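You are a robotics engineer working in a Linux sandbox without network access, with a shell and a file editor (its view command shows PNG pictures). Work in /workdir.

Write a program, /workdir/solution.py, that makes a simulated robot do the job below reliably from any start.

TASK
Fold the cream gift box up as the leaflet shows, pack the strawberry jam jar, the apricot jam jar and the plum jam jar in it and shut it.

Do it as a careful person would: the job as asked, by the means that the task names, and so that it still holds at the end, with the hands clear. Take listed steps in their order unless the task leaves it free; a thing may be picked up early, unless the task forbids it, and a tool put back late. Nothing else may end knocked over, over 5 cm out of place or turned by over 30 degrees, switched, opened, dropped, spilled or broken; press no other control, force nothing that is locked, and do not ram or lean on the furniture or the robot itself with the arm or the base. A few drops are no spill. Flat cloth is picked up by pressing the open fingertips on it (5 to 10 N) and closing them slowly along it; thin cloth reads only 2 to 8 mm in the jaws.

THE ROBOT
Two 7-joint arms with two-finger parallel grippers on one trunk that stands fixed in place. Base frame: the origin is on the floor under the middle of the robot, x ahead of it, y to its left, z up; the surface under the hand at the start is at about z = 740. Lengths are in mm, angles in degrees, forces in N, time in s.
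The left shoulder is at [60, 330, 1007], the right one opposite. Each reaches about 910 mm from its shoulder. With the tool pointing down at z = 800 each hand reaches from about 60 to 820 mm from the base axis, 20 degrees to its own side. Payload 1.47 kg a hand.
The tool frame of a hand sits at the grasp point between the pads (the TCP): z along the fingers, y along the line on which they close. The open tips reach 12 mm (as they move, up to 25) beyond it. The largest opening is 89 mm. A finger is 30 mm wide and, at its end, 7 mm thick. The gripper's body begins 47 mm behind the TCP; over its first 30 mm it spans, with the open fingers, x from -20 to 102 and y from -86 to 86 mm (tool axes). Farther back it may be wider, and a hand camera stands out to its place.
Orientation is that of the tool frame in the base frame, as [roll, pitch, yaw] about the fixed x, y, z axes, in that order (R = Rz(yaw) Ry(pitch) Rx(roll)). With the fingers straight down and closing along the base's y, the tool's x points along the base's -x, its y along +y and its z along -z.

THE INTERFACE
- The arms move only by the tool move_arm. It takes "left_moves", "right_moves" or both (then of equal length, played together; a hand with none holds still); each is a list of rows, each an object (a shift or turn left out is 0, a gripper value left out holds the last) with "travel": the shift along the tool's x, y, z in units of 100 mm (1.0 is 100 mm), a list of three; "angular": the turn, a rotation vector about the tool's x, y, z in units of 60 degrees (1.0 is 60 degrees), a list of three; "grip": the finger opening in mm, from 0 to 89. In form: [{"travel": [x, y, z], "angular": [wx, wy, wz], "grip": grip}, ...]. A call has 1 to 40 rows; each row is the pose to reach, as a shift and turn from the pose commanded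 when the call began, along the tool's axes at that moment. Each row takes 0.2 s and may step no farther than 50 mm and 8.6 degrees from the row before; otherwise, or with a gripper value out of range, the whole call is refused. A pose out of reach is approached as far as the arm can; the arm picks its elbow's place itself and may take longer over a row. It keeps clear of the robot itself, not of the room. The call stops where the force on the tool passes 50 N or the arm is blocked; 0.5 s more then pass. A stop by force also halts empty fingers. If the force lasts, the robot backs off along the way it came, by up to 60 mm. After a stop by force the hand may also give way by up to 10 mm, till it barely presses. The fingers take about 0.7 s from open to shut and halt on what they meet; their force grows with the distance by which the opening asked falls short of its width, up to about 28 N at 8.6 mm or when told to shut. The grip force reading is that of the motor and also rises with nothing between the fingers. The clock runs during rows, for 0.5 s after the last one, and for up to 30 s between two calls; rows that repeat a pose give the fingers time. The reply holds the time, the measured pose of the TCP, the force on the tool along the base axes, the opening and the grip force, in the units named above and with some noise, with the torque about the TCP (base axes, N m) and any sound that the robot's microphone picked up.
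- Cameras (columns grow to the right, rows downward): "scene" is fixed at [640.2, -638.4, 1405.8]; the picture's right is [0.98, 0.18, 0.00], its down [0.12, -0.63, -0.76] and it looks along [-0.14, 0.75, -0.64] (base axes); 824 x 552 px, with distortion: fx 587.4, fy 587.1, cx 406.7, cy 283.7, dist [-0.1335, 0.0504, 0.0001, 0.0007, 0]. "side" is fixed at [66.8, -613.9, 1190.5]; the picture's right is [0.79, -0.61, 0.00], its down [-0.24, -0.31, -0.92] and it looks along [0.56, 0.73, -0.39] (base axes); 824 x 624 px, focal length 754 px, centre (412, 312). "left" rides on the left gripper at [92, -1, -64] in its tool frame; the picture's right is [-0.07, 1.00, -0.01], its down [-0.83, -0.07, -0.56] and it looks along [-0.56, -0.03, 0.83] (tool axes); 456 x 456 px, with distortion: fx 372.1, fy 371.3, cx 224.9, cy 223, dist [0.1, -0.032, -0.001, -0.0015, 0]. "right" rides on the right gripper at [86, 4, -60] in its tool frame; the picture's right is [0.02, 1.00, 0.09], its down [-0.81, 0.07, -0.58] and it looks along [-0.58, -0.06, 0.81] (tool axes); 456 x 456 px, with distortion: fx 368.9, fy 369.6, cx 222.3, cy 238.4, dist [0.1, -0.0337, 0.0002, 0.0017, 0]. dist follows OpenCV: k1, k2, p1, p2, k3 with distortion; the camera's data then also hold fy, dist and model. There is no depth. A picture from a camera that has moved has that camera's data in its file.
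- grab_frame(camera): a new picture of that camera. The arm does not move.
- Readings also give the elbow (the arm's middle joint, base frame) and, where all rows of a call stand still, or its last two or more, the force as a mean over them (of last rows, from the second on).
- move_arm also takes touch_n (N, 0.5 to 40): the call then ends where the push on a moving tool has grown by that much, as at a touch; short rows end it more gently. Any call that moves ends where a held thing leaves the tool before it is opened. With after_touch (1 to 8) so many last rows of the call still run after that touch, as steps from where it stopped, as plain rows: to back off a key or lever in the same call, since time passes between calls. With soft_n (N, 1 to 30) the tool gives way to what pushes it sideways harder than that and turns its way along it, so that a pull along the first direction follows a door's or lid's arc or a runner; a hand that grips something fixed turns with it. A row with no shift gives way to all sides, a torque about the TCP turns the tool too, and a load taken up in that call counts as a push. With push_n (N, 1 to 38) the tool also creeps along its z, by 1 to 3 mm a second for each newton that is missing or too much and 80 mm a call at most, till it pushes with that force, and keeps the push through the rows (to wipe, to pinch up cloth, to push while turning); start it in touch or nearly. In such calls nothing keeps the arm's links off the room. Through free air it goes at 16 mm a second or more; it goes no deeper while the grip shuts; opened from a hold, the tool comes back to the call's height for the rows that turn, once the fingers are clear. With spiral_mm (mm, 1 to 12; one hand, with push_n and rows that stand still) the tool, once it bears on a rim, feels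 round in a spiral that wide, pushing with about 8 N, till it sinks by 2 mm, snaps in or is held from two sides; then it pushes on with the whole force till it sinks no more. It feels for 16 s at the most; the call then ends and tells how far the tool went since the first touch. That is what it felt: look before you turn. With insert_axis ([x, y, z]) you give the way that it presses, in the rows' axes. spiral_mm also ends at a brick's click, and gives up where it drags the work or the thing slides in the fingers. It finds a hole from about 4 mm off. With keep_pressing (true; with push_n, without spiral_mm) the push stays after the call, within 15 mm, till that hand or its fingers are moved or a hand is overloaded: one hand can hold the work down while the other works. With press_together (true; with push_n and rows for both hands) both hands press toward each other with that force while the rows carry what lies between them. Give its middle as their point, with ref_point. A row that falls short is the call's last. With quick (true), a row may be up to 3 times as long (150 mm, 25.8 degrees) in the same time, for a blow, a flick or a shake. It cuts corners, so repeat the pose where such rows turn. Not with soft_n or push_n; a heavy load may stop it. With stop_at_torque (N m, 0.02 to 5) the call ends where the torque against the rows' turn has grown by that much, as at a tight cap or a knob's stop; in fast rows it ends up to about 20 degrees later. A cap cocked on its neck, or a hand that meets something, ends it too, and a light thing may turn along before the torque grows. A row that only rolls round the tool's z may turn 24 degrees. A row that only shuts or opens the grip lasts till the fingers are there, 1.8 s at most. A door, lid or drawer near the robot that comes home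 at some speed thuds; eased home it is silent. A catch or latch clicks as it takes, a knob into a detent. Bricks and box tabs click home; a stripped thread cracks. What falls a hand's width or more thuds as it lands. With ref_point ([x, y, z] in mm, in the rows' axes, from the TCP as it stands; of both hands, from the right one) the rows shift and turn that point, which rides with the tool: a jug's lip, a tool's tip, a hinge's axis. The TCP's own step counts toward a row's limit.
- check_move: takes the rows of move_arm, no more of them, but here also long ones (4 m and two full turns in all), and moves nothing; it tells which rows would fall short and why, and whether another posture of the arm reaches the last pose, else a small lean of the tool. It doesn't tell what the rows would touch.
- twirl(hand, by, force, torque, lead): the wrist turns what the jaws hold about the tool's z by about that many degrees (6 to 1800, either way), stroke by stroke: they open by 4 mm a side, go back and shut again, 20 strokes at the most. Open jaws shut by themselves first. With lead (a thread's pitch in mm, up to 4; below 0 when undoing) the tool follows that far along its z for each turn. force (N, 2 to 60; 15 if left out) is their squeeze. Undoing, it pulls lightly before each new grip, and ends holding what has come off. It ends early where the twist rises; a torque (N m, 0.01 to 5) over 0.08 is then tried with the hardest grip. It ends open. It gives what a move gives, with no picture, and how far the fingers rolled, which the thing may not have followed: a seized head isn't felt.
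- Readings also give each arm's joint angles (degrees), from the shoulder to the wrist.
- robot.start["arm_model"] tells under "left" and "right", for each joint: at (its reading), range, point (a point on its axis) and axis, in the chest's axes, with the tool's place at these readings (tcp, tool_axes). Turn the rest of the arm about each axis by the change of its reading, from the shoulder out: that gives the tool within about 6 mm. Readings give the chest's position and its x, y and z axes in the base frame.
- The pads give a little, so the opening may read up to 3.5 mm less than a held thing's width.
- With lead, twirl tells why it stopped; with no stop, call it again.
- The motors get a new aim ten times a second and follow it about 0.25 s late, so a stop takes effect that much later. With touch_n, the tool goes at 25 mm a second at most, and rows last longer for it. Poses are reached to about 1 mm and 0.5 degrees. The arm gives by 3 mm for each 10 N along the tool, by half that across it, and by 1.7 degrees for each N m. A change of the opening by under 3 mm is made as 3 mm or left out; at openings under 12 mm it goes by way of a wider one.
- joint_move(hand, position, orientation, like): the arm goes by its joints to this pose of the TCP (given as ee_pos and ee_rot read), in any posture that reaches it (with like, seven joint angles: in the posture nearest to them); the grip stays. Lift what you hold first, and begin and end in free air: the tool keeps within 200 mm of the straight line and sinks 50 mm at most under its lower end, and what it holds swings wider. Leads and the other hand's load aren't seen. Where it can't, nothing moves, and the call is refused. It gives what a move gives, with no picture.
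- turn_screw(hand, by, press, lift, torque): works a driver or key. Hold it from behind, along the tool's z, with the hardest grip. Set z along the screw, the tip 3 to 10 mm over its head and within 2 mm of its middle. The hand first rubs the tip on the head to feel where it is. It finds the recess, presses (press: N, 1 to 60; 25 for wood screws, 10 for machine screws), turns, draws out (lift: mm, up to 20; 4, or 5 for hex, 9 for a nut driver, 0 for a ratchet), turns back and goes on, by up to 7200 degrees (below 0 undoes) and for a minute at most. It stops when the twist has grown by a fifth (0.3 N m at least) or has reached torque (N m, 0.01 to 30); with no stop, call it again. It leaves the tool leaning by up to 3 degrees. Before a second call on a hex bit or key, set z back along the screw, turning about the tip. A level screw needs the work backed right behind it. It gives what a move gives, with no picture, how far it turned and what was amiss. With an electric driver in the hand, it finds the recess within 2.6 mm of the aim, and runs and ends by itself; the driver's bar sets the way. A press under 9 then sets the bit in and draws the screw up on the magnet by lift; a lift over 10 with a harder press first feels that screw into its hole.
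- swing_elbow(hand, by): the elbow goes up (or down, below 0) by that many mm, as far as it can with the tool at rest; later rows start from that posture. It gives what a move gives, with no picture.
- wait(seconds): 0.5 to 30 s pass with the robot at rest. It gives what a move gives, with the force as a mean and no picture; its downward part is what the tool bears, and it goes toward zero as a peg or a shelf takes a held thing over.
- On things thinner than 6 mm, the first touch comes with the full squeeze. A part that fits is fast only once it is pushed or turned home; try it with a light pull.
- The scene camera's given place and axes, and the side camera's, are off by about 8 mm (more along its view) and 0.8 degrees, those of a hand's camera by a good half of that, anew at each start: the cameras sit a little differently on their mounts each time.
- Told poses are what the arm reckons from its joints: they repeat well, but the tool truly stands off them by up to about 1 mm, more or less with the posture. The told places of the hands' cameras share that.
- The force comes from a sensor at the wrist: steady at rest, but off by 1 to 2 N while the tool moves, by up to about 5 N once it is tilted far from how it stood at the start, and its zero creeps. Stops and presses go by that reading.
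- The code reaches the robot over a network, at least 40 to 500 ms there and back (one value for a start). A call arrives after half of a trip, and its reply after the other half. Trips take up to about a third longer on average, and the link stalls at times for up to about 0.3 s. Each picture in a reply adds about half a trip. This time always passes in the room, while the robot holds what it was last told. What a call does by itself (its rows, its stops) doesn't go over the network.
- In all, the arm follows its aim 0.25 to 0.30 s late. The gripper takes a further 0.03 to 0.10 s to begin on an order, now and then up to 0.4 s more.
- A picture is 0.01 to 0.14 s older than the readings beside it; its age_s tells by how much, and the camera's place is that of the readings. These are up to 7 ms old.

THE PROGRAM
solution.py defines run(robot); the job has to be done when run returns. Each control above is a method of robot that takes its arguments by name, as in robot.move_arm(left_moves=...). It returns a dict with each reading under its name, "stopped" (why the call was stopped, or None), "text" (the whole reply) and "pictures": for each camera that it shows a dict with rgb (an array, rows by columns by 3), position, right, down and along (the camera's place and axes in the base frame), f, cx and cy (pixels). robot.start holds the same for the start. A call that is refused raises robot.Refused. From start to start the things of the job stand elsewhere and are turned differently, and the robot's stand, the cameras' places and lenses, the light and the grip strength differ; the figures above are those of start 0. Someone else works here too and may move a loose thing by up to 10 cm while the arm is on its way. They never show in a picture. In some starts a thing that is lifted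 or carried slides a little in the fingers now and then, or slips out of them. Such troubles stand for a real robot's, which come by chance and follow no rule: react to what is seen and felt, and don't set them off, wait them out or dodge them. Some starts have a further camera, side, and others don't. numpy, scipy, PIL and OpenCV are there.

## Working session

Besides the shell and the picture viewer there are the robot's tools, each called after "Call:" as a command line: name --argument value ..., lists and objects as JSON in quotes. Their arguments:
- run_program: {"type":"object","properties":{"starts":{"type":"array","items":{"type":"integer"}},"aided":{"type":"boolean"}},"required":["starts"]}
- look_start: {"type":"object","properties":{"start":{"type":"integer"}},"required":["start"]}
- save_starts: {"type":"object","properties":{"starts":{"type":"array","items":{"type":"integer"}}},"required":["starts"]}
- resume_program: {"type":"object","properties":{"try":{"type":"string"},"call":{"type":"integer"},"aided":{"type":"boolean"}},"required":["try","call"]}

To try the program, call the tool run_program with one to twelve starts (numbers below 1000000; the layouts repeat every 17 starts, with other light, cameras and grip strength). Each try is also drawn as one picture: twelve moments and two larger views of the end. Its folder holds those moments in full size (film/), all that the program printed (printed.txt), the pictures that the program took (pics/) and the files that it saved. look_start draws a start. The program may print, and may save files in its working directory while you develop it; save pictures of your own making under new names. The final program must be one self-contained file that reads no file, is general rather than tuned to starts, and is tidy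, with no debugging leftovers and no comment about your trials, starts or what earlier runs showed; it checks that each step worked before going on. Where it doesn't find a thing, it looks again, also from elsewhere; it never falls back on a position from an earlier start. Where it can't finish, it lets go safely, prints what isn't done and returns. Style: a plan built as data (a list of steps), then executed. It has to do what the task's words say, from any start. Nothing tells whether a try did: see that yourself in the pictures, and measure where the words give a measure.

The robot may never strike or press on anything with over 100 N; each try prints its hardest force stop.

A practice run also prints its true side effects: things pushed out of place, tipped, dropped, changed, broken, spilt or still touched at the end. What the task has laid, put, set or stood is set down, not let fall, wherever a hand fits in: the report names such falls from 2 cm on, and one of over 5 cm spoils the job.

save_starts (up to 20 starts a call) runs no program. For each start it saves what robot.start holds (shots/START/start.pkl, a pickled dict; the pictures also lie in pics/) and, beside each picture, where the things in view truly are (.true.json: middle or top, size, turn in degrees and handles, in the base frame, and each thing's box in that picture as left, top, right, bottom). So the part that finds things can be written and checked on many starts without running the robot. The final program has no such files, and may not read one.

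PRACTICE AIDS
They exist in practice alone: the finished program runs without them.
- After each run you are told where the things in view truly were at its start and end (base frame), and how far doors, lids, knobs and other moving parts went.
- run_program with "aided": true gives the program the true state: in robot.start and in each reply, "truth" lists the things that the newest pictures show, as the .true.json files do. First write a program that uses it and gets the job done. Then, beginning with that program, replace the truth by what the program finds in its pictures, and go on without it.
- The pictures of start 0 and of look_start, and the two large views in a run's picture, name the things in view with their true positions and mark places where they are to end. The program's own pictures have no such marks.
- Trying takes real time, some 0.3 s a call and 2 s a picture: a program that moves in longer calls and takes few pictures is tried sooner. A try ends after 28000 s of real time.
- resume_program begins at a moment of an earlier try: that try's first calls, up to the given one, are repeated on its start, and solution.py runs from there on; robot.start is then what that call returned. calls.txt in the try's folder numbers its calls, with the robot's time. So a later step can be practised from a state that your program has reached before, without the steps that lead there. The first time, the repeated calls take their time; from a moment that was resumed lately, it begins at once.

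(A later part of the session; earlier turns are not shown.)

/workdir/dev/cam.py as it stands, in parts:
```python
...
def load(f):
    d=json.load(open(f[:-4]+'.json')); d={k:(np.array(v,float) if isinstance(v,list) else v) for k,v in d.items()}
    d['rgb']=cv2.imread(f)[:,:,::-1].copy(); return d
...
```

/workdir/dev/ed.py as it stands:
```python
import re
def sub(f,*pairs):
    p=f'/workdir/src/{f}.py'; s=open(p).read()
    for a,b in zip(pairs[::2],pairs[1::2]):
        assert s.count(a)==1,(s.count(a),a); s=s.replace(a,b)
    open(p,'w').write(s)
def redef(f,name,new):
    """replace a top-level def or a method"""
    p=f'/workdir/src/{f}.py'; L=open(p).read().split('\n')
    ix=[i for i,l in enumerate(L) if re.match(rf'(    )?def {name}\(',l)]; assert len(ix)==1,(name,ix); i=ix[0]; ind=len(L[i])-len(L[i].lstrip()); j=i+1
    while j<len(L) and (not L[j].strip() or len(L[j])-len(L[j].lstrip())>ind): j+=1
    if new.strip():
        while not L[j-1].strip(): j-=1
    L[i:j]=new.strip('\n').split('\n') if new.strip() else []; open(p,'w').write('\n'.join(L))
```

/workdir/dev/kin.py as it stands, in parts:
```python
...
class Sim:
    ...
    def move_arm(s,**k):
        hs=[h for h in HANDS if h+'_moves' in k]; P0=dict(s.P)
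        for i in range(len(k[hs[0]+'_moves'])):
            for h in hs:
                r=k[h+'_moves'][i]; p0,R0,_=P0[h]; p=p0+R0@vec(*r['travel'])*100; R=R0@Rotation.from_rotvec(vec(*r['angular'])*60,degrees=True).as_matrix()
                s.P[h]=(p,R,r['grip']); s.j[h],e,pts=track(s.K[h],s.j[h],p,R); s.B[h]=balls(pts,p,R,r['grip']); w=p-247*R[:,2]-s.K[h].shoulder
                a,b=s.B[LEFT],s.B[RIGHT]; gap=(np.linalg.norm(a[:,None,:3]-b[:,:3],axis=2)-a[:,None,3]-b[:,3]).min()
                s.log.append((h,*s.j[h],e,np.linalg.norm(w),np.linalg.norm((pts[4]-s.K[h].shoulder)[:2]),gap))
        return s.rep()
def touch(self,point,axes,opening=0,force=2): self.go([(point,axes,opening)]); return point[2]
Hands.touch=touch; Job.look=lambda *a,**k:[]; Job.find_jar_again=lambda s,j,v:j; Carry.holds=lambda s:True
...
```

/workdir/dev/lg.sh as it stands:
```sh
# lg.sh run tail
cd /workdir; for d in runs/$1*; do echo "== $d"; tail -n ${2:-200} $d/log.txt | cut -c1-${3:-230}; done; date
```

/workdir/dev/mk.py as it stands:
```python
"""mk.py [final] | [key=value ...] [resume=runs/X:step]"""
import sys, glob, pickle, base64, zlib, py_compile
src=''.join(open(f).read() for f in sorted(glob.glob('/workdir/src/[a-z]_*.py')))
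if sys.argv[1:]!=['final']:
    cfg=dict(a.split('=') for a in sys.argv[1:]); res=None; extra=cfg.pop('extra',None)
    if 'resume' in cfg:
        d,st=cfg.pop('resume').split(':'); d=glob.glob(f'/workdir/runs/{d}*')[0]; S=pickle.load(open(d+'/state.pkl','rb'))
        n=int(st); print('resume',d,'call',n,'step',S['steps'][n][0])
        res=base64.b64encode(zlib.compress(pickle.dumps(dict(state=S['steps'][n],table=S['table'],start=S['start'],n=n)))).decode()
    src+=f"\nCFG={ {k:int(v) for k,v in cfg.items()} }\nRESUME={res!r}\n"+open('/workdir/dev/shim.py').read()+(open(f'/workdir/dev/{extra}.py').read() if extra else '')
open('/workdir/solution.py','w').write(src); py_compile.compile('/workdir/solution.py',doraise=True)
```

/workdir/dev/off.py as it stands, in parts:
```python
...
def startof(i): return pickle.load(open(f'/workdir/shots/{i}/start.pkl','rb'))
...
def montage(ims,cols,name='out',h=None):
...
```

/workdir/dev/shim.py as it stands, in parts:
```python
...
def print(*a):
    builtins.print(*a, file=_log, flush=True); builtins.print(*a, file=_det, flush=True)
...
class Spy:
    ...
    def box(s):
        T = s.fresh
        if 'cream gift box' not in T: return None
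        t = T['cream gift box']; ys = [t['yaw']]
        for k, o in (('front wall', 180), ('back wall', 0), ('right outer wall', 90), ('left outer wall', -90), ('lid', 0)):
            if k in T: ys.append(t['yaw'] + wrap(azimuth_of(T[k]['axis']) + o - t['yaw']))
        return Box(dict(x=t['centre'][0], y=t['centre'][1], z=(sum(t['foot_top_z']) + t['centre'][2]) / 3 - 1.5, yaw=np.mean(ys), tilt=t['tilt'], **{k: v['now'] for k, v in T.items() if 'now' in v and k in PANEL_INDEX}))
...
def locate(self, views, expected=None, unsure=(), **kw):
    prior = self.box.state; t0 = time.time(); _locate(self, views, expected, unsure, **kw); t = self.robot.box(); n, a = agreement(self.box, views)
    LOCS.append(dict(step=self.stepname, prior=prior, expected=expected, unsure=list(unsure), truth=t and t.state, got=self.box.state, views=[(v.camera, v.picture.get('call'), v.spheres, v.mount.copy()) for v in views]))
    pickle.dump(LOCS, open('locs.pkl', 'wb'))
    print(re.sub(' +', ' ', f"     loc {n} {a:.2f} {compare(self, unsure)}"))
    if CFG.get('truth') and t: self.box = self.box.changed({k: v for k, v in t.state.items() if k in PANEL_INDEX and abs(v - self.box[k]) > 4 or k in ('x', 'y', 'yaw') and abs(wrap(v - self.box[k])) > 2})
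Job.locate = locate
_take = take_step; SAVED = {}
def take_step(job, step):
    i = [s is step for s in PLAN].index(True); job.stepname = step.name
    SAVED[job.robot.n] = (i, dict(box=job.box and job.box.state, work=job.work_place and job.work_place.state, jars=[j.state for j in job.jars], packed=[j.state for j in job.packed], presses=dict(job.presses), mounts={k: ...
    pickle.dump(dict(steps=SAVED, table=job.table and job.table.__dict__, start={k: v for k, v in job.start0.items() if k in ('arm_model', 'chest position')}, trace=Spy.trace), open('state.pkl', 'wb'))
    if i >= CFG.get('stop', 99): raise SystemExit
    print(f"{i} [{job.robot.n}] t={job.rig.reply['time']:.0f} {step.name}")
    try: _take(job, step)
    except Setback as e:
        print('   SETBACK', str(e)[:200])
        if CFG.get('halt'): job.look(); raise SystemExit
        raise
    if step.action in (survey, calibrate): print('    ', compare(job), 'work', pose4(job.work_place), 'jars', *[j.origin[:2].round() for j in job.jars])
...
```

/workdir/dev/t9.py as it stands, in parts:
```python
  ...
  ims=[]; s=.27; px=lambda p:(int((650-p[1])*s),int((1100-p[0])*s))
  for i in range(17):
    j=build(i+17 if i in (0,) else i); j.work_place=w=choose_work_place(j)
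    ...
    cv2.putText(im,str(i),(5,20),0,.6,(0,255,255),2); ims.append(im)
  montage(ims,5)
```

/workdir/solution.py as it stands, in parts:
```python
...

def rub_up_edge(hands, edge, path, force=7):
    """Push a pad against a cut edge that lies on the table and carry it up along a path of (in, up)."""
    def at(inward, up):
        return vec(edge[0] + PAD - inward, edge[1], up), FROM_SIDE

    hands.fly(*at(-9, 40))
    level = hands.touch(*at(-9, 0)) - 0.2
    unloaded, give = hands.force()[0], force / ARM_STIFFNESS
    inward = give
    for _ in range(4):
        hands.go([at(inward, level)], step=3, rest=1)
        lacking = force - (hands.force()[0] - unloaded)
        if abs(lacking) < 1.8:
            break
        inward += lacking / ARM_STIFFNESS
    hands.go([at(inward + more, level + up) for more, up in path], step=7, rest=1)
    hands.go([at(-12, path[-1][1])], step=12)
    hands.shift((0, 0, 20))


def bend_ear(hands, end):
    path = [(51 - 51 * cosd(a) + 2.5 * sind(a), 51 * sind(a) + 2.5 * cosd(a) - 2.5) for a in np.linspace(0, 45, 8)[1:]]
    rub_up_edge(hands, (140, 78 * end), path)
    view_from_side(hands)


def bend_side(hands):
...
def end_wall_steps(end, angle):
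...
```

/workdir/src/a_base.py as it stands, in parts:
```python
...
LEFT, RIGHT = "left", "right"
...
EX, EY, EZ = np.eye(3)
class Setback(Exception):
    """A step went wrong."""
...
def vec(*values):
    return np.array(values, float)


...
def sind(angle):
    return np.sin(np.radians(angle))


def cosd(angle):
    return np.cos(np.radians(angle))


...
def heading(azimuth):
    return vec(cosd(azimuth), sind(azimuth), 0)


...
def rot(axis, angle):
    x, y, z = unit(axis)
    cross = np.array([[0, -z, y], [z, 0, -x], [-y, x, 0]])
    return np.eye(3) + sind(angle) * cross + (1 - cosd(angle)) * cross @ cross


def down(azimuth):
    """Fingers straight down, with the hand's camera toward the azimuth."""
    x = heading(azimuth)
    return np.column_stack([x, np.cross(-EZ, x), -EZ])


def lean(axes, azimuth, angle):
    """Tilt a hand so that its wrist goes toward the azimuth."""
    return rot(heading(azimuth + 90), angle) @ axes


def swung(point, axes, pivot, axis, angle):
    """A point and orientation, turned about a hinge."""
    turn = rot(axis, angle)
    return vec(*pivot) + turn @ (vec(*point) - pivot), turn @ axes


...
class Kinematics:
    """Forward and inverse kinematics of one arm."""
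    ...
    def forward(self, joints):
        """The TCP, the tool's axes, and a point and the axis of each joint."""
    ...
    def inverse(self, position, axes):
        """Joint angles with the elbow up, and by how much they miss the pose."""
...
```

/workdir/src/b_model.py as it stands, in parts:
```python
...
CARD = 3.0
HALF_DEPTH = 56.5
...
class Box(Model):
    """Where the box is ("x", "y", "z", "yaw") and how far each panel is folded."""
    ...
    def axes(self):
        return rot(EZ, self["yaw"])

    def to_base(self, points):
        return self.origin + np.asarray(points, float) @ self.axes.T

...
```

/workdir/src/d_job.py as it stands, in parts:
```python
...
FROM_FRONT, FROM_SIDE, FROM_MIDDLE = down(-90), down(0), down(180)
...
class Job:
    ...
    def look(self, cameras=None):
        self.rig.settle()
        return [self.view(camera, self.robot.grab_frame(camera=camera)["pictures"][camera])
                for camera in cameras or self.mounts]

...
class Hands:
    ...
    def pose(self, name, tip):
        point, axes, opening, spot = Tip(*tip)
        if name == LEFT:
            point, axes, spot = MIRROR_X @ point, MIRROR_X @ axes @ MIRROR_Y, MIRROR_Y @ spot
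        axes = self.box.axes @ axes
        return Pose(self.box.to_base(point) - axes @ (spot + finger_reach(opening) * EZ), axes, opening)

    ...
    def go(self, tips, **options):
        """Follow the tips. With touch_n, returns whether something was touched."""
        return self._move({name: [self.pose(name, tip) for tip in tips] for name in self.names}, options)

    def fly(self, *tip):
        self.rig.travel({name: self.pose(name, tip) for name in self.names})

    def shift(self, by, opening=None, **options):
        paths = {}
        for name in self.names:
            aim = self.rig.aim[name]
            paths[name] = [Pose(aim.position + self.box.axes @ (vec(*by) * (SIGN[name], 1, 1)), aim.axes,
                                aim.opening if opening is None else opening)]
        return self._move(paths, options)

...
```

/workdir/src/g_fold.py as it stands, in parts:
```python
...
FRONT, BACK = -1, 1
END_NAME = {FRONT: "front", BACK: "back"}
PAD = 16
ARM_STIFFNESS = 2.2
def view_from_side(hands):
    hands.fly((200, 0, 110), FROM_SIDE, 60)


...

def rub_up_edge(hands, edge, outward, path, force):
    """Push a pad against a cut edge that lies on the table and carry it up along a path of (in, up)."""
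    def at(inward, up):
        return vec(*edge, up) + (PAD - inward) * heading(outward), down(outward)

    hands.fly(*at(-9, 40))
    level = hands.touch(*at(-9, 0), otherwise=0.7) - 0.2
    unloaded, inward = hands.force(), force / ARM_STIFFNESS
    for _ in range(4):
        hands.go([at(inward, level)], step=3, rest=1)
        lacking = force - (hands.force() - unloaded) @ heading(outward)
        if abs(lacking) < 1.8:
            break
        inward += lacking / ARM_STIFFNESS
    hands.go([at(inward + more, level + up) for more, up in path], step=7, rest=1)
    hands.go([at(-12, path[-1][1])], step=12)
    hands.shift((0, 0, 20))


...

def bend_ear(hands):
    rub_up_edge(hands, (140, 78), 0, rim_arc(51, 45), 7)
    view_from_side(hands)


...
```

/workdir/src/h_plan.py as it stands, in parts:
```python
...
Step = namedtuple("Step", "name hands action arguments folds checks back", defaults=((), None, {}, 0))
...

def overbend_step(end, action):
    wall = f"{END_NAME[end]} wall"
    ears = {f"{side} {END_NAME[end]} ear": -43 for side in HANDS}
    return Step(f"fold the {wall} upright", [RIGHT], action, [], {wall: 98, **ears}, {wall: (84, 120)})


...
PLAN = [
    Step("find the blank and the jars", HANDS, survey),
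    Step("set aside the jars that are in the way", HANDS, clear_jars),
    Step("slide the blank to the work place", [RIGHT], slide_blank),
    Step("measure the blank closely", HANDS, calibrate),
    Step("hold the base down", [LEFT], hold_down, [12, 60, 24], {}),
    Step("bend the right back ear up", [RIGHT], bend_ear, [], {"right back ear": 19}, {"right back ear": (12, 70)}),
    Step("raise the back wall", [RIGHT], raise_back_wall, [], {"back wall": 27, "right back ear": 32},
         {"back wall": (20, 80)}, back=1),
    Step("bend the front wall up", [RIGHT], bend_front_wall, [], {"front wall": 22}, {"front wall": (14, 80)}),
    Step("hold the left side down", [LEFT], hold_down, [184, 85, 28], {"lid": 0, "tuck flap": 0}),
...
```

```bash
cd /workdir/dev && python3 - <<'E'
s=open('kin.py').read()
s=s.replace("def touch(self,point,axes,opening=0,force=2): self.go([(point,axes,opening)])","def touch(self,point,axes,opening=0,spot=(0,0,0),**k): self.go([(point,axes,opening,spot)])")
s=s.replace("e,np.linalg.norm(w),","e,np.linalg.norm(pts[4]-s.K[h].shoulder)+e,").replace("far=690","far=630")
open('kin.py','w').write(s)
s=open('t9.py').read().replace("for i in range(17):","for i in [int(a) for a in sys.argv[1:]] or range(17):").replace("s=.27","s=.3").replace("montage(ims,5)","montage(ims,3)")
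open('t9.py','w').write(s)
E
python3 kin.py; python3 t9.py 5 10 13 14 15 2 >/dev/null
```

```text
3 l calibrate  far:732@10,730@15
4 l hold_down  far:635@15
6 r raise_back_wall  j6:6@5,8@13,9@7,10@14,11@12 far:656@10,655@15
7 r bend_front_wall  j7:173@15 gap:1@5,3@7,4@13,4@12,4@16+6
8 l hold_down  far:631@15
9 r crease_back_wall  far:676@10,637@14,635@15
10 r crease_front_wall  j6:11@15 j7:174@15
14 l fold_ear  j7:184@15 far:711@10,672@15
16 l raise_side  j7:175@15
22 r bend_side  j7:176@15
24 r roll_side  j7:172@15
25 l leave_side_wall  j7:170@5
29 l bend_wings  far:661@10,646@15
30 l crease_wings  far:640@10
32 l back_the_box  far:765@10,694@15
33 r shut_lid  far:685@10,656@14,640@5,640@7,635@12+1
34 l leave_back  far:738@10,698@15
```

View /workdir/dev/v/out.png

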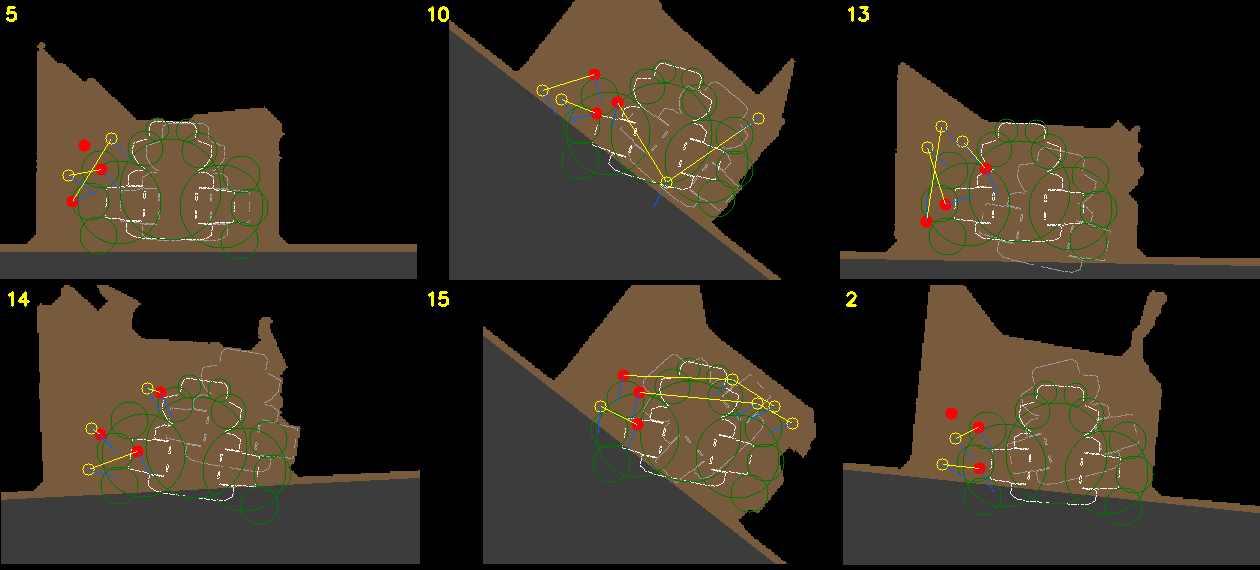

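```bash
cd /workdir && python3 dev/mk.py truth=1 halt=1 resume=051_start0:106
```

```text
resume /workdir/runs/051_start0 call 106 step 4
```

Call:
resume_program --try "runs/051_start0" --call 106 --aided true

```text
start 0: the program ran to its end; ended at 240 s after 56 calls; force stops 0; side effects: jam box is still touched; picture: runs/052_start0/film.png
truly, at the start (base frame, mm): cream gift box middle [449.0, -71.0, 742.0], turned -92.0 degrees; strawberry jam jar middle [682.0, 112.0, 760.0], turned -90.0 degrees; cream gift box inside top [453.0, -71.0, 743.0], turned -92.0 degrees; apricot jam jar middle [536.0, 233.0, 760.0], turned -123.0 degrees; plum jam jar middle [613.0, 230.0, 760.0], turned 74.0 degrees; cream gift box right outer wall middle [444.0, -194.0, 742.0], turned to -0.0 degrees (shut 90.0, open 0.0); cream gift box right wall top middle [443.0, -226.0, 742.0], turned to 0.0 degrees (shut 90.0, open 0.0); cream gift box right front ear middle [360.0, -183.0, 742.0], turned to -0.0 degrees (shut 90.0, open 0.0); cream gift box right back ear middle [528.0, -189.0, 742.0], turned to 0.0 degrees (shut 90.0, open 0.0); cream gift box front wall middle [364.0, -68.0, 742.0], turned to 0.0 degrees (shut 90.0, open 0.0); cream gift box back wall middle [534.0, -75.0, 742.0], turned to -0.0 degrees (shut 90.0, open 0.0); cream gift box right inner wall middle [441.0, -258.0, 742.0], turned to 0.0 degrees (shut 90.0, open 0.0); cream gift box right lid wing middle [615.0, -181.0, 742.0], turned to 0.0 degrees (shut 90.0, open 0.0); cream gift box lid middle [618.0, -78.0, 742.0], turned to -0.0 degrees (shut 90.0, open 0.0); cream gift box left outer wall middle [454.0, 51.0, 742.0], turned to -0.0 degrees (shut 90.0, open 0.0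); cream gift box left front ear middle [369.0, 47.0, 742.0], turned to -0.0 degrees (shut 90.0, open 0.0)
truly, at the end (base frame, mm): cream gift box middle [462.0, -17.0, 742.0], turned -90.0 degrees; strawberry jam jar middle [711.0, 139.0, 760.0], turned -87.0 degrees; cream gift box inside top [466.0, -17.0, 743.0], turned -90.0 degrees; apricot jam jar middle [532.0, 316.0, 760.0], turned -112.0 degrees; plum jam jar middle [657.0, 258.0, 760.0], turned 78.0 degrees; cream gift box back wall middle [545.0, -16.0, 754.0], turned to 25.1 degrees (shut 90.0, open 0.0); cream gift box front wall middle [376.0, -17.0, 742.0], turned to 0.1 degrees (shut 90.0, open 0.0); cream gift box left outer wall middle [461.0, 106.0, 742.0], turned to 0.1 degrees (shut 90.0, open 0.0); cream gift box right front ear middle [378.0, -132.0, 742.0], turned to 0.0 degrees (shut 90.0, open 0.0); cream gift box right outer wall middle [463.0, -139.0, 742.0], turned to 0.0 degrees (shut 90.0, open 0.0); cream gift box right back ear middle [539.0, -128.0, 765.0], turned to 30.8 degrees (shut 90.0, open 0.0); cream gift box left back ear middle [542.0, 99.0, 753.0], turned to 0.0 degrees (shut 90.0, open 0.0); cream gift box left front ear middle [377.0, 97.0, 742.0], turned to 0.1 degrees (shut 90.0, open 0.0); cream gift box left wall top middle [461.0, 138.0, 742.0], turned to 0.0 degrees (shut 90.0, open 0.0); cream gift box right wall top middle [463.0, -172.0, 742.0], turned to 0.1 degrees (shut 90.0, open 0.0); cream gift box lid middle [621.0, -16.0, 789.0], turned to -0.1 degrees (shut 90.0, open 0.0)
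truly, parts that move: cream gift box right outer wall turns from 90 (shut) to 0 (open) degrees: -0 at the start, -0 to -0 on the way, 0 at the end; cream gift box right wall top turns from 90 (shut) to 0 (open) degrees: 0 at the start, 0 to 0.1 on the way, 0.1 at the end; cream gift box right front ear turns from 90 (shut) to 0 (open) degrees: -0 at the start, -0 to -0 on the way, 0 at the end; cream gift box right back ear turns from 90 (shut) to 0 (open) degrees: 0 at the start, 0 to 54.9 on the way, 30.8 at the end; cream gift box front wall turns from 90 (shut) to 0 (open) degrees: 0 at the start, 0 to 0.1 on the way, 0.1 at the end; cream gift box back wall turns from 90 (shut) to 0 (open) degrees: -0 at the start, -0 to 64.3 on the way, 25.1 at the end; cream gift box right inner wall turns from 90 (shut) to 0 (open) degrees: 0 at the start, 0 to 0 on the way, -0 at the end; cream gift box right lid wing turns from 90 (shut) to 0 (open) degrees: 0 at the start, 0 to 0 on the way, 0 at the end
```

```bash
cd /workdir && sh dev/lg.sh 052
```

```text
== runs/052_start0
0 [106] t=154 hold the base down
 loc 1033 0.98 err[ 0.1 -0.6 0.1 0. ] 
1 [115] t=164 bend the right back ear up
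 loc 798 0.98 err[ 0.5 -0.2 0.1 0.1] rbe=18(19)
2 [128] t=182 raise the back wall
 loc 742 0.97 err[ 0.6 -0.4 0.1 -0. ] bw=27(27)
3 [139] t=205 bend the front wall up
 loc 870 0.94 err[ 0.2 -0.1 0.1 -0.1] fw=0(0)
   SETBACK the front wall stands at 0 degrees
HALT
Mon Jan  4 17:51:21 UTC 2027
```

```bash
cd /workdir && grep -E '^ \[(109|11[01]|14[0-9]|15[0-2])\]' runs/052_start0/detail.txt | cut -c1-190
```

```text
 [109] 160 |*l [-3.3 2.4 8.6] F[-1.1 0.1 1.4] g60.1 | r [199.7 0.3 169.1] F[ 0.2 -0.1 0.2] g87.1 @454,-17,740/-90.6/0
 [110] 163 |*l [-3.3 2.6 8.1] F[ 0.6 -3.1 23.4] g62.9 | r [199.6 0. 169.3] F[ 0.2 -0.3 0.2] g87.1 @454,-17,740/-90.6/0
 [111] 164 | l [-3.3 2.5 8.1] F[ 0.6 -3.1 23.4] g62.9 | r [199.7 0. 169.3] F[ 0.2 -0.3 0.2] g87.1 @455,-17,740/-90.6/0
 [140] 212 | l [-3.4 2.2 8. ] F[ 0.6 -3.2 23.5] g63.2 |*r [ 149.2 -130. 89.8] F[ 0. -0.5 0. ] g0.0 bw=27 rbe=31 @455,-17,740/-90.5/0
 [141] 213 | l [-3.4 2.2 8. ] F[ 0.1 -3.1 23.4] g63.2 |*r [ 24.4 -137.6 39.5] F[ 0.2 -0.5 0.3] g0.0 bw=27 rbe=31 @455,-17,740/-90.5/0
 [142] 215 | l [-3.4 2.2 8. ] F[ 0.7 -3.2 23.6] g63.2 |*r [ 25. -137.2 4.6] F[ 0.2 -0.3 0.3] g0.0 bw=27 rbe=31 @455,-17,740/-90.5/0
 [143] 217 | l [-3.4 2.2 8. ] F[ 0.5 -3.3 23.5] g63.2 |*r [ 24.4 -137.9 -5.7] F[ 0.3 -0.3 0.2] g0.0 bw=27 rbe=31 @455,-17,740/-90.5/0
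 [144] 218 | l [-3.4 2.2 8. ] F[ 0.4 -3.3 23.4] g63.2 |*r [ 24.6 -137.1 -0. ] F[ 0.1 -0.4 0.1] g0.0 bw=27 rbe=31 @455,-17,740/-90.5/0
 [145] 221 | l [-3.2 3.5 7.5] F[ 0.9 -2.4 24.4] g63.2 |*r [ 24.8 -127.2 0.1] F[ 1.3 -9.1 3.8] g0.0 bw=26 rbe=31 @457,-17,740/-90.0/0
 [146] 222 | l [-2.9 4.2 7.7] F[ 0.5 -1.4 23.6] g63.7 |*r [ 24.7 -126.2 -0. ] F[ 1.1 -9.6 3.9] g0.0 bw=26 rbe=31 @458,-17,740/-90.0/0
 [147] 223 | l [-3. 4.7 7.5] F[ 0.3 -0.7 22.8] g63.2 |*r [ 24.8 -125.3 0.1] F[ 1.5 -10. 4. ] g0.0 bw=25 rbe=31 @459,-17,740/-90.0/0
 [148] 224 | l [-2.8 5.2 7.1] F[ 0.7 -0.7 23.3] g63.2 |*r [ 24.9 -124.2 0.2] F[ 1.2 -11.4 4.5] g0.0 bw=25 rbe=31 @460,-17,740/-90.0/0
 [149] 228 | l [-2.9 6.3 7.2] F[ 1. -0.8 24.9] g63.2 |*r [ 24.7 -92.1 46.7] F[ 0.3 -0.1 0.1] g0.0 bw=25 rbe=31 @462,-17,740/-89.5/0
 [150] 230 | l [-2.9 6.3 7.2] F[ 1.1 -0.7 24.8] g63.2 |*r [ 24.3 -140.5 46.4] F[ 0.2 -0.4 0. ] g0.0 bw=25 rbe=31 @462,-17,740/-89.5/0
 [151] 231 | l [-2.9 6.3 7.2] F[ 1.1 -0.8 25. ] g63.2 |*r [ 24.5 -140.1 65.8] F[ 0.2 0. -0.1] g0.0 bw=25 rbe=31 @462,-17,740/-89.5/0
 [152] 233 | l [-2.9 6.3 7.1] F[ 1.2 -0.8 25. ] g63.2 |*r [ 149.8 -129.6 89.3] F[ 0. -0.4 0.3] g60.1 bw=25 rbe=31 @462,-17,740/-89.5/0
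```

```bash
cd /workdir && python3 - <<'E'
s=open('dev/shim.py').read()
s=s.replace("i = [s is step for s in PLAN].index(True)","i = [s is step for s in PLAN0].index(True)").replace("_take = take_step;","PLAN0 = list(PLAN); _take = take_step;")
open('dev/shim.py','w').write(s)
E
cat > dev/x2.py <<'E'

def trial(hands):
    job=hands.job
    hands.fly((150, -130, 90), FROM_FRONT)
    for force,step in ((6,2),(8,1),(9,0.6)):
        def at(inward, up): return vec(25,-113, up) + (PAD - inward) * heading(-90), FROM_FRONT
        hands.fly(*at(-9, 40)); hands.go([at(-5,.3)],rest=2); hands.go([at(-1,.3)],rest=2)
        kw=dict(push_n=force,insert_axis=[-1,0,0])
        hands.shift((0,0,0),rest=8,**kw)
        for up in (2,2,3,4,6): hands.shift((0,0,up),step=step,**kw)
        job.look(['scene']); print(force,job.robot.box().state)
        if job.robot.box()['front wall']>4:
            for up in (8,8,8,6): hands.shift((0,up*.6,up),step=step*2,**kw)
            hands.shift((0,-40,0)); hands.shift((0,0,30)); return
        hands.shift((0,-20,0)); hands.shift((0,0,30))
        job.locate(job.look())
PLAN[7]=PLAN0[7]=PLAN[7]._replace(action=trial)
E
python3 dev/mk.py truth=1 halt=1 resume=052_start0:139 first=7 extra=x2
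```

```text
resume /workdir/runs/052_start0 call 139 step 3
```

Call:
resume_program --try "runs/052_start0" --call 139 --aided true

```text
start 0: the program ran to its end; ended at 286 s after 65 calls; force stops 0; side effects: jam box is still touched; picture: runs/053_start0/film.png
truly, at the start (base frame, mm): cream gift box middle [449.0, -71.0, 742.0], turned -92.0 degrees; strawberry jam jar middle [682.0, 112.0, 760.0], turned -90.0 degrees; cream gift box inside top [453.0, -71.0, 743.0], turned -92.0 degrees; apricot jam jar middle [536.0, 233.0, 760.0], turned -123.0 degrees; plum jam jar middle [613.0, 230.0, 760.0], turned 74.0 degrees; cream gift box right outer wall middle [444.0, -194.0, 742.0], turned to -0.0 degrees (shut 90.0, open 0.0); cream gift box right wall top middle [443.0, -226.0, 742.0], turned to 0.0 degrees (shut 90.0, open 0.0); cream gift box right front ear middle [360.0, -183.0, 742.0], turned to -0.0 degrees (shut 90.0, open 0.0); cream gift box right back ear middle [528.0, -189.0, 742.0], turned to 0.0 degrees (shut 90.0, open 0.0); cream gift box front wall middle [364.0, -68.0, 742.0], turned to 0.0 degrees (shut 90.0, open 0.0); cream gift box back wall middle [534.0, -75.0, 742.0], turned to -0.0 degrees (shut 90.0, open 0.0); cream gift box right inner wall middle [441.0, -258.0, 742.0], turned to 0.0 degrees (shut 90.0, open 0.0); cream gift box right lid wing middle [615.0, -181.0, 742.0], turned to 0.0 degrees (shut 90.0, open 0.0); cream gift box lid middle [618.0, -78.0, 742.0], turned to -0.0 degrees (shut 90.0, open 0.0); cream gift box left outer wall middle [454.0, 51.0, 742.0], turned to -0.0 degrees (shut 90.0, open 0.0); cream gift box left front ear middle [369.0, 47.0, 742.0], turned to -0.0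 degrees (shut 90.0, open 0.0)
truly, at the end (base frame, mm): cream gift box middle [462.0, -17.0, 742.0], turned -89.0 degrees; strawberry jam jar middle [711.0, 139.0, 760.0], turned -87.0 degrees; cream gift box inside top [466.0, -17.0, 743.0], turned -89.0 degrees; apricot jam jar middle [532.0, 316.0, 760.0], turned -112.0 degrees; plum jam jar middle [657.0, 258.0, 760.0], turned 78.0 degrees; cream gift box back wall middle [545.0, -16.0, 754.0], turned to 25.0 degrees (shut 90.0, open 0.0); cream gift box front wall middle [377.0, -19.0, 742.0], turned to 0.0 degrees (shut 90.0, open 0.0); cream gift box left outer wall middle [460.0, 105.0, 742.0], turned to 0.1 degrees (shut 90.0, open 0.0); cream gift box right outer wall middle [464.0, -140.0, 742.0], turned to 0.0 degrees (shut 90.0, open 0.0); cream gift box right front ear middle [380.0, -133.0, 742.0], turned to 0.0 degrees (shut 90.0, open 0.0); cream gift box right back ear middle [540.0, -127.0, 765.0], turned to 30.8 degrees (shut 90.0, open 0.0); cream gift box left back ear middle [541.0, 99.0, 753.0], turned to 0.0 degrees (shut 90.0, open 0.0); cream gift box left front ear middle [376.0, 96.0, 742.0], turned to 0.0 degrees (shut 90.0, open 0.0); cream gift box left wall top middle [459.0, 138.0, 742.0], turned to 0.0 degrees (shut 90.0, open 0.0); cream gift box right wall top middle [464.0, -172.0, 742.0], turned to 0.1 degrees (shut 90.0, open 0.0); cream gift box lid middle [621.0, -15.0, 789.0], turned to -0.1 degrees (shut 90.0, open 0.0)
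truly, parts that move: cream gift box right outer wall turns from 90 (shut) to 0 (open) degrees: -0 at the start, -0 to 0.1 on the way, 0 at the end; cream gift box right wall top turns from 90 (shut) to 0 (open) degrees: 0 at the start, 0 to 0.1 on the way, 0.1 at the end; cream gift box right front ear turns from 90 (shut) to 0 (open) degrees: -0 at the start, -0 to -0 on the way, 0 at the end; cream gift box right back ear turns from 90 (shut) to 0 (open) degrees: 0 at the start, 0 to 54.9 on the way, 30.8 at the end; cream gift box front wall turns from 90 (shut) to 0 (open) degrees: 0 at the start, 0 to 8.1 on the way, 0 at the end; cream gift box back wall turns from 90 (shut) to 0 (open) degrees: -0 at the start, -0 to 64.3 on the way, 25 at the end; cream gift box right inner wall turns from 90 (shut) to 0 (open) degrees: 0 at the start, 0 to 0 on the way, -0 at the end; cream gift box right lid wing turns from 90 (shut) to 0 (open) degrees: 0 at the start, 0 to 0 on the way, 0 at the end
```

```bash
cd /workdir && sh dev/lg.sh 053 60 150; grep -E '^ \[(14[2-9]|15[0-9]|16[0-9])\]' runs/053_start0/detail.txt | cut -d'|' -f1,3 | cut -c1-120
```

```text
== runs/053_start0
7 [139] t=207 bend the front wall up
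6 {'x': 455.0, 'y': -17.0, 'z': 740.1666666666666, 'yaw': np.float64(-90.47744891473621), 'tilt': 0, 'front wall': 0.5, 'back wall': 26.5, 'right fron
 loc 832 0.96 err[ 1. -0.5 0.1 0.1] 
8 {'x': 459.0, 'y': -17.0, 'z': 740.1666666666666, 'yaw': np.float64(-89.52255108526379), 'tilt': 0, 'front wall': 0.0, 'back wall': 25.4, 'right fron
 loc 838 0.94 err[ 0.4 -0.5 0.1 -0.1] 
9 {'x': 462.0, 'y': -17.0, 'z': 740.1666666666666, 'yaw': np.float64(-88.87853096818743), 'tilt': 0, 'front wall': 0.0, 'back wall': 25.0, 'right fron
 loc 842 0.94 err[ 0.3 -0.5 0.1 -0.2] 
 loc 842 0.94 err[ 0.3 -0.5 0.1 -0.2] fw=-0(0)
   SETBACK the front wall stands at -0 degrees
HALT
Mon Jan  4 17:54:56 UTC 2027
 [142] 214 |*r [ 24.6 -133.2 0.5] F[-0.2 0. -0.2] g0.0 bw=27 rbe=31 @455,-17,740/-90.5/0
 [143] 216 |*r [ 24.6 -131.2 -0.2] F[-1.5 -3.7 -0.7] g0.0 bw=27 rbe=31 @455,-17,740/-90.5/0
 [144] 218 |*r [ 24.6 -131.2 -0.2] F[-1.1 -5.8 1.4] g0.0 bw=27 rbe=31 @455,-17,740/-90.5/0
 [145] 219 |*r [ 25.1 -129.5 1.5] F[ 0. -2.7 0.2] g0.0 bw=26 rbe=31 @455,-17,740/-90.5/0
 [146] 220 |*r [ 25.1 -129.4 2.8] F[ 0.5 -5.7 0. ] g0.0 bw=26 rbe=31 @455,-17,740/-90.5/0
 [147] 222 |*r [ 25.2 -129.2 5.5] F[ 0.1 -5.4 -0.6] g0.0 bw=26 fw=4 rbe=31 @455,-17,740/-90.5/0
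 [148] 223 |*r [ 24.3 -126. 10.8] F[ 0.2 -0.1 0. ] g0.0 bw=26 rbe=31 @455,-17,740/-90.5/0
 [149] 224 |*r [ 24.9 -118.4 17.5] F[ 0. -0.5 0. ] g0.0 bw=26 rbe=31 @455,-17,740/-90.5/0
 [150] 226 | r [ 24.8 -118.6 17.3] F[ 0.1 -0.4 0.1] g0.0 bw=26 rbe=31 @455,-17,740/-90.5/0
 [152] 227 |*r [ 24.9 -139.7 17. ] F[ 0.2 -0.5 0.3] g0.0 bw=26 rbe=31 @455,-17,740/-90.5/0
 [153] 228 |*r [ 24.9 -138.9 47.6] F[ 0.2 -0.2 0.4] g0.0 bw=26 rbe=31 @455,-17,740/-90.5/0
 [154] 230 | r [ 24.4 -138.8 47. ] F[ 0.3 -0.3 0.1] g0.0 bw=26 rbe=31 @455,-17,740/-90.5/0
 [159] 233 |*r [ 24. -138.5 39.3] F[ 0.1 -0.2 0.2] g0.0 bw=26 rbe=31 @455,-17,740/-90.5/0
 [160] 235 |*r [ 24.4 -134.8 -0. ] F[-0. -0.1 -0.5] g0.0 bw=26 rbe=31 @455,-17,740/-90.5/0
 [161] 236 |*r [ 24.7 -131. -0.1] F[ 0.1 -0.3 0.1] g0.0 bw=26 rbe=31 @455,-17,740/-90.5/0
 [162] 239 |*r [ 24.8 -128.9 0.3] F[ 0.4 -7. 2.3] g0.0 bw=26 rbe=31 @456,-17,740/-90.0/0
 [163] 240 |*r [ 24.8 -128.2 0.9] F[-0.9 -6.2 -0.4] g0.0 bw=26 rbe=31 @457,-17,740/-90.0/0
 [164] 241 |*r [ 25.4 -126.9 2.7] F[-0.3 -6.7 -0.7] g0.0 bw=26 fw=2 rbe=31 @458,-17,740/-90.0/0
 [165] 243 |*r [ 25.3 -126.3 5.1] F[ 0.4 -6.9 -1.2] g0.0 bw=26 fw=5 rbe=31 @458,-17,740/-90.0/0
 [166] 244 |*r [ 25.5 -125.8 8.1] F[-0.1 -7.2 -1.6] g0.0 bw=26 fw=8 rbe=31 @458,-17,740/-89.5/0
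 [167] 246 |*r [ 24.4 -119.3 16.8] F[ 0.2 -0.1 0.2] g0.0 bw=25 rbe=31 @459,-17,740/-89.5/0
 [168] 248 | r [ 24.5 -119.5 16.9] F[-0. -0.3 0.1] g0.0 bw=25 rbe=31 @459,-17,740/-89.5/0
```

```bash
cd /workdir/dev && cat > k3.py <<'E'
from kin import *
import itertools
W=pickle.load(open('work.pkl','rb')); st=startof(0); K=Kinematics(st,RIGHT)
cam=np.array(list(itertools.product((72,108),(-20,20),(-91,-127))))
for end,az,lams in ((-1,90,(12,18,24)),(1,90,(30,36,42,48))):
 for eps in (55,65,75):
  for lam in lams:
    ax=rot(EY,90-eps)@lean(down(az),90*end,lam); grip=vec(90,84*end,1.5)+24*vec(cosd(eps),0,sind(eps))
    out=[]
    for th in (0,55,60,65):
        p,R=swung(grip,ax,(0,56.5*end,1.5),EX*end,th); c=p+cam@R.T; out.append(int(c[:,2].min()))
    t=''
    for i in (0,5,13,2,14):
        b=Box(dict(zip(('x','y','z','yaw'),W[i]))); J=[]
        P=[(vec(132,84*end,57),rot(EY,35)@lean(down(az),90*end,lam))]+[swung(grip,ax,(0,56.5*end,1.5),EX*end,th) for th in range(0,66,13)]
        for p,R in P:
            R=b.axes@R; q=b.to_base(p)-25*R[:,2]; j=K.inverse(q,R)[0]; J.append((*j,np.linalg.norm((q-247*R[:,2]-K.shoulder)[:2]),np.linalg.norm(K.forward(j)[2][4]-K.shoulder)))
        J=np.array(J); t+=f' |{i}: j5 {np.abs(J[:,4]).max():.0f} j6 {J[:,5].min():.0f} r {J[:,7].min() if end<0 else J[:,8].max():.0f}'
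    print(end,eps,lam,'cam',out,t)
E
python3 k3.py
```

```text
-1 55 12 cam [94, 10, 0, -10]  |0: j5 103 j6 25 r 253 |5: j5 132 j6 12 r 246 |13: j5 127 j6 14 r 227 |2: j5 99 j6 27 r 268 |14: j5 116 j6 19 r 278
-1 55 18 cam [98, 23, 13, 3]  |0: j5 121 j6 22 r 226 |5: j5 156 j6 9 r 227 |13: j5 150 j6 9 r 205 |2: j5 116 j6 24 r 240 |14: j5 137 j6 15 r 254
-1 55 24 cam [101, 37, 28, 17]  |0: j5 140 j6 19 r 201 |5: j5 132 j6 -49 r 211 |13: j5 127 j6 -51 r 188 |2: j5 133 j6 22 r 214 |14: j5 158 j6 14 r 234
-1 65 12 cam [109, 18, 7, -3]  |0: j5 94 j6 12 r 253 |5: j5 114 j6 2 r 246 |13: j5 109 j6 3 r 227 |2: j5 90 j6 14 r 268 |14: j5 100 j6 7 r 278
-1 65 18 cam [113, 32, 21, 10]  |0: j5 122 j6 8 r 226 |5: j5 141 j6 -23 r 227 |13: j5 132 j6 -23 r 205 |2: j5 116 j6 10 r 240 |14: j5 121 j6 -23 r 254
-1 65 24 cam [116, 47, 36, 24]  |0: j5 152 j6 8 r 201 |5: j5 97 j6 -41 r 211 |13: j5 95 j6 -41 r 188 |2: j5 144 j6 10 r 214 |14: j5 145 j6 -31 r 234
-1 75 12 cam [119, 25, 13, 0]  |0: j5 85 j6 4 r 253 |5: j5 114 j6 1 r 246 |13: j5 106 j6 1 r 227 |2: j5 81 j6 5 r 268 |14: j5 100 j6 2 r 278
-1 75 18 cam [124, 39, 27, 15]  |0: j5 101 j6 -11 r 226 |5: j5 141 j6 2 r 227 |13: j5 132 j6 0 r 205 |2: j5 98 j6 -2 r 240 |14: j5 121 j6 -8 r 254
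-1 75 24 cam [128, 54, 42, 30]  |0: j5 121 j6 -21 r 201 |5: j5 97 j6 -41 r 211 |13: j5 101 j6 -41 r 188 |2: j5 115 j6 -21 r 214 |14: j5 145 j6 3 r 234
1 55 30 cam [30, 137, 140, 142]  |0: j5 119 j6 19 r 554 |5: j5 148 j6 10 r 530 |13: j5 142 j6 12 r 518 |2: j5 114 j6 21 r 568 |14: j5 130 j6 13 r 571
1 55 36 cam [17, 134, 138, 141]  |0: j5 100 j6 16 r 582 |5: j5 121 j6 6 r 557 |13: j5 118 j6 8 r 545 |2: j5 96 j6 18 r 596 |14: j5 106 j6 10 r 599
1 55 42 cam [5, 131, 136, 140]  |0: j5 78 j6 17 r 609 |5: j5 87 j6 7 r 584 |13: j5 87 j6 8 r 572 |2: j5 76 j6 18 r 623 |14: j5 79 j6 12 r 626
1 55 48 cam [-6, 127, 132, 137]  |0: j5 58 j6 20 r 635 |5: j5 58 j6 11 r 611 |13: j5 59 j6 13 r 599 |2: j5 56 j6 21 r 648 |14: j5 55 j6 16 r 649
1 65 30 cam [37, 142, 144, 146]  |0: j5 141 j6 8 r 557 |5: j5 78 j6 -28 r 540 |13: j5 80 j6 -29 r 526 |2: j5 134 j6 9 r 570 |14: j5 73 j6 -27 r 579
1 65 36 cam [23, 139, 142, 145]  |0: j5 111 j6 5 r 584 |5: j5 48 j6 -17 r 567 |13: j5 51 j6 -17 r 553 |2: j5 106 j6 7 r 597 |14: j5 48 j6 -16 r 606
1 65 42 cam [10, 135, 139, 143]  |0: j5 75 j6 6 r 612 |5: j5 59 j6 -2 r 593 |13: j5 67 j6 -1 r 580 |2: j5 73 j6 8 r 624 |14: j5 62 j6 2 r 633
1 65 48 cam [-2, 130, 135, 139]  |0: j5 46 j6 12 r 638 |5: j5 36 j6 6 r 619 |13: j5 34 j6 7 r 606 |2: j5 46 j6 13 r 649 |14: j5 35 j6 10 r 649
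1 75 30 cam [43, 146, 148, 149]  |0: j5 47 j6 -26 r 564 |5: j5 113 j6 2 r 555 |13: j5 120 j6 0 r 540 |2: j5 50 j6 -26 r 576 |14: j5 124 j6 0 r 592
1 75 36 cam [29, 143, 146, 148]  |0: j5 30 j6 -14 r 592 |5: j5 88 j6 5 r 581 |13: j5 93 j6 3 r 566 |2: j5 30 j6 -14 r 603 |14: j5 89 j6 1 r 618
1 75 42 cam [15, 138, 142, 145]  |0: j5 29 j6 -3 r 618 |5: j5 48 j6 4 r 607 |13: j5 47 j6 3 r 592 |2: j5 40 j6 -1 r 630 |14: j5 34 j6 2 r 644
1 75 48 cam [0, 133, 138, 142]  |0: j5 29 j6 8 r 644 |5: j5 36 j6 10 r 631 |13: j5 34 j6 9 r 617 |2: j5 29 j6 8 r 647 |14: j5 35 j6 10 r 648
```

```bash
cd /workdir/dev && sed -i 's/((-1,90,(12,18,24)),(1,90,(30,36,42,48)))/((-1,-90,(12,18,24,30)),(-1,90,(24,30)),(1,90,(24,30)))/; s/for eps in (55,65,75)/for eps in (40,47)/; s/rot(EY,35)/rot(EY,90-eps)/; s/ j6 {J\[:,5\].min():.0f}/ j6 {J[:,5].min():.0f} j7 {J[-1,6]%360:.0f}/; s/range(0,66,13)/range(0,61,12)/; s/for i in (0,5,13,2,14)/for i in (0,5,13,2)/' k3.py && python3 k3.py
```

```text
-1 40 12 cam [44, 124, 126, 127]  |0: j5 104 j6 46 j7 178 r 252 |5: j5 134 j6 34 j7 180 r 221 |13: j5 129 j6 35 j7 179 r 207 |2: j5 99 j6 47 j7 178 r 268
-1 40 18 cam [35, 126, 129, 131]  |0: j5 115 j6 43 j7 178 r 224 |5: j5 148 j6 32 j7 181 r 199 |13: j5 143 j6 33 j7 180 r 183 |2: j5 111 j6 44 j7 179 r 240
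-1 40 24 cam [26, 128, 131, 134]  |0: j5 128 j6 40 j7 179 r 198 |5: j5 162 j6 30 j7 182 r 180 |13: j5 157 j6 32 j7 182 r 161 |2: j5 122 j6 41 j7 179 r 214
-1 40 30 cam [17, 128, 132, 135]  |0: j5 140 j6 35 j7 180 r 172 |5: j5 159 j6 -85 j7 184 r 166 |13: j5 163 j6 -89 j7 184 r 145 |2: j5 134 j6 37 j7 180 r 188
-1 47 12 cam [54, 130, 131, 131]  |0: j5 104 j6 36 j7 182 r 252 |5: j5 135 j6 23 j7 185 r 231 |13: j5 129 j6 25 j7 183 r 214 |2: j5 100 j6 37 j7 182 r 268
-1 47 18 cam [44, 132, 134, 135]  |0: j5 119 j6 34 j7 182 r 224 |5: j5 152 j6 21 j7 186 r 210 |13: j5 146 j6 21 j7 185 r 191 |2: j5 113 j6 36 j7 182 r 240
-1 47 24 cam [34, 133, 135, 137]  |0: j5 133 j6 31 j7 183 r 198 |5: j5 160 j6 -65 j7 188 r 193 |13: j5 163 j6 21 j7 186 r 172 |2: j5 127 j6 32 j7 183 r 214
-1 47 30 cam [23, 132, 136, 139]  |0: j5 147 j6 28 j7 184 r 173 |5: j5 161 j6 -72 j7 190 r 180 |13: j5 155 j6 -76 j7 189 r 157 |2: j5 141 j6 30 j7 184 r 188
-1 40 24 cam [73, 20, 12, 5]  |0: j5 128 j6 40 j7 359 r 198 |5: j5 162 j6 30 j7 2 r 180 |13: j5 157 j6 32 j7 2 r 161 |2: j5 122 j6 41 j7 359 r 214
-1 40 30 cam [75, 33, 26, 19]  |0: j5 140 j6 35 j7 0 r 172 |5: j5 159 j6 -85 j7 4 r 166 |13: j5 163 j6 -89 j7 4 r 145 |2: j5 134 j6 37 j7 0 r 188
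-1 47 24 cam [87, 29, 20, 11]  |0: j5 133 j6 31 j7 3 r 198 |5: j5 160 j6 -65 j7 8 r 193 |13: j5 163 j6 21 j7 6 r 172 |2: j5 127 j6 32 j7 3 r 214
-1 47 30 cam [89, 42, 34, 25]  |0: j5 147 j6 28 j7 4 r 173 |5: j5 161 j6 -72 j7 10 r 180 |13: j5 155 j6 -76 j7 9 r 157 |2: j5 141 j6 30 j7 4 r 188
1 40 24 cam [26, 128, 131, 134]  |0: j5 100 j6 40 j7 244 r 532 |5: j5 122 j6 31 j7 240 r 499 |13: j5 117 j6 33 j7 240 r 489 |2: j5 96 j6 41 j7 245 r 547
1 40 30 cam [17, 128, 132, 135]  |0: j5 89 j6 37 j7 254 r 559 |5: j5 109 j6 28 j7 253 r 525 |13: j5 105 j6 29 j7 253 r 515 |2: j5 86 j6 38 j7 255 r 574
1 47 24 cam [34, 133, 135, 137]  |0: j5 109 j6 32 j7 243 r 528 |5: j5 133 j6 23 j7 237 r 499 |13: j5 128 j6 25 j7 238 r 488 |2: j5 105 j6 33 j7 244 r 543
1 47 30 cam [23, 132, 136, 139]  |0: j5 96 j6 29 j7 256 r 555 |5: j5 116 j6 19 j7 253 r 526 |13: j5 112 j6 21 j7 254 r 515 |2: j5 92 j6 30 j7 257 r 570
```

```bash
cd /workdir && cat > /tmp/e.py <<'E'
import sys; sys.path.insert(0,'/workdir/dev')
from ed import *
redef('g_fold','rub_up_edge','''
def rub_up_edge(hands, edge, path, force=7):
    """Push a pad against a cut edge that lies on the table and carry it up along a path of (in, up)."""
    def at(inward, up):
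        return vec(edge[0] + PAD - inward, edge[1], up), FROM_SIDE

    hands.fly(*at(-9, 40))
    level = hands.touch(*at(-9, 0), otherwise=0.5) - 0.2
    unloaded, inward = hands.force()[0], force / ARM_STIFFNESS
    for _ in range(4):
        hands.go([at(inward, level)], step=3, rest=1)
        lacking = force - (hands.force()[0] - unloaded)
        if abs(lacking) < 1.8:
            break
        inward += lacking / ARM_STIFFNESS
    hands.go([at(inward + more, level + up) for more, up in path], step=7, rest=1)
    hands.go([at(-12, path[-1][1]), at(-12, path[-1][1] + 20)], step=12)
''')
redef('g_fold','rim_arc',''); redef('g_fold','bend_front_wall','')
redef('g_fold','bend_ear','''
def bend_ear(hands, end):
    path = [(51 - 51 * cosd(a) + 2.5 * sind(a), 51 * sind(a) + 2.5 * cosd(a) - 2.5) for a in np.linspace(0, 45, 8)[1:]]
    rub_up_edge(hands, (140, 78 * end), path)
    view_from_side(hands)
''')
redef('g_fold','raise_back_wall','''
def raise_wall(hands, end, tilt):
    """Get a finger under the bent ear, pinch it and swing its wall up. The hand begins tilted toward that end."""
    axes = rot(EY, 45) @ lean(down(90 * end), 90 * end, tilt)
    grip = vec(107, 78 * end, 18.5)

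    def under(point, opening=44):
        return point, axes, opening, (0, end * opening / 2, 0)

    def raised(by):
        return swung(grip, axes, (0, HALF_DEPTH * end, CARD / 2), end * EX, by)

    low = 8 + PAD * sind(tilt) * cosd(45)
    hands.fly(*under((150, 78 * end, 45)))
    hands.go([under((145, 78 * end, low)), under((130, 78 * end, low))]
             + [under(grip + (1.5, 0, -1.5), opening) for opening in (44, 34, 24, 14, 6)] + [(grip, axes)], step=12, rest=3)
    if hands.rig.pose(hands.name).opening < 0.5:
        raise Setback("the fingers missed the ear")
    hands.go([raised(by) for by in range(5, 66, 5)], rest=1)
    point, turned = raised(32)
    hands.go([raised(by) for by in (56, 48, 40, 32)] + [(point, turned, 30)] * 3 + [(point - 50 * turned[:, 2], turned, 30)])
    hands.shift((20, 0, 30))
    view_from_side(hands)
''')
sub('h_plan','''    Step("bend the right back ear up", [RIGHT], bend_ear, [], {"right back ear": 19}, {"right back ear": (12, 70)}),
    Step("raise the back wall", [RIGHT], raise_back_wall, [], {"back wall": 27, "right back ear": 32},
         {"back wall": (20, 80)}, back=1),
    Step("bend the front wall up", [RIGHT], bend_front_wall, [], {"front wall": 22}, {"front wall": (14, 80)}),''','''    *end_wall_steps(BACK, 28),
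    *end_wall_steps(FRONT, 12),''','[12, 60, 24]','[50, 60, 22]','def overbend_step','''def end_wall_steps(end, tilt):
    wall, ear = f"{END_NAME[end]} wall", f"right {END_NAME[end]} ear"
    return [
        Step(f"bend the {ear} up", [RIGHT], bend_ear, [end], {ear: 19}, {ear: (12, 70)}),
        Step(f"raise the {wall}", [RIGHT], raise_wall, [end, tilt], {wall: 26, ear: 24}, {wall: (17, 80)}, back=1),
    ]


def overbend_step''')
E
python3 /tmp/e.py; (cd dev; python3 kin.py 4 5 6 7 8 9 10 11| cut -c1-150); python3 dev/mk.py truth=1 halt=1 resume=051_start0:106
```

```text
8 r raise_wall  j7:191@10,188@14,186@7,186@5,186@12+6
10 r crease_back_wall  far:676@10,637@14,635@15
11 r crease_front_wall  j6:11@15 j7:174@15
resume /workdir/runs/051_start0 call 106 step 4
```

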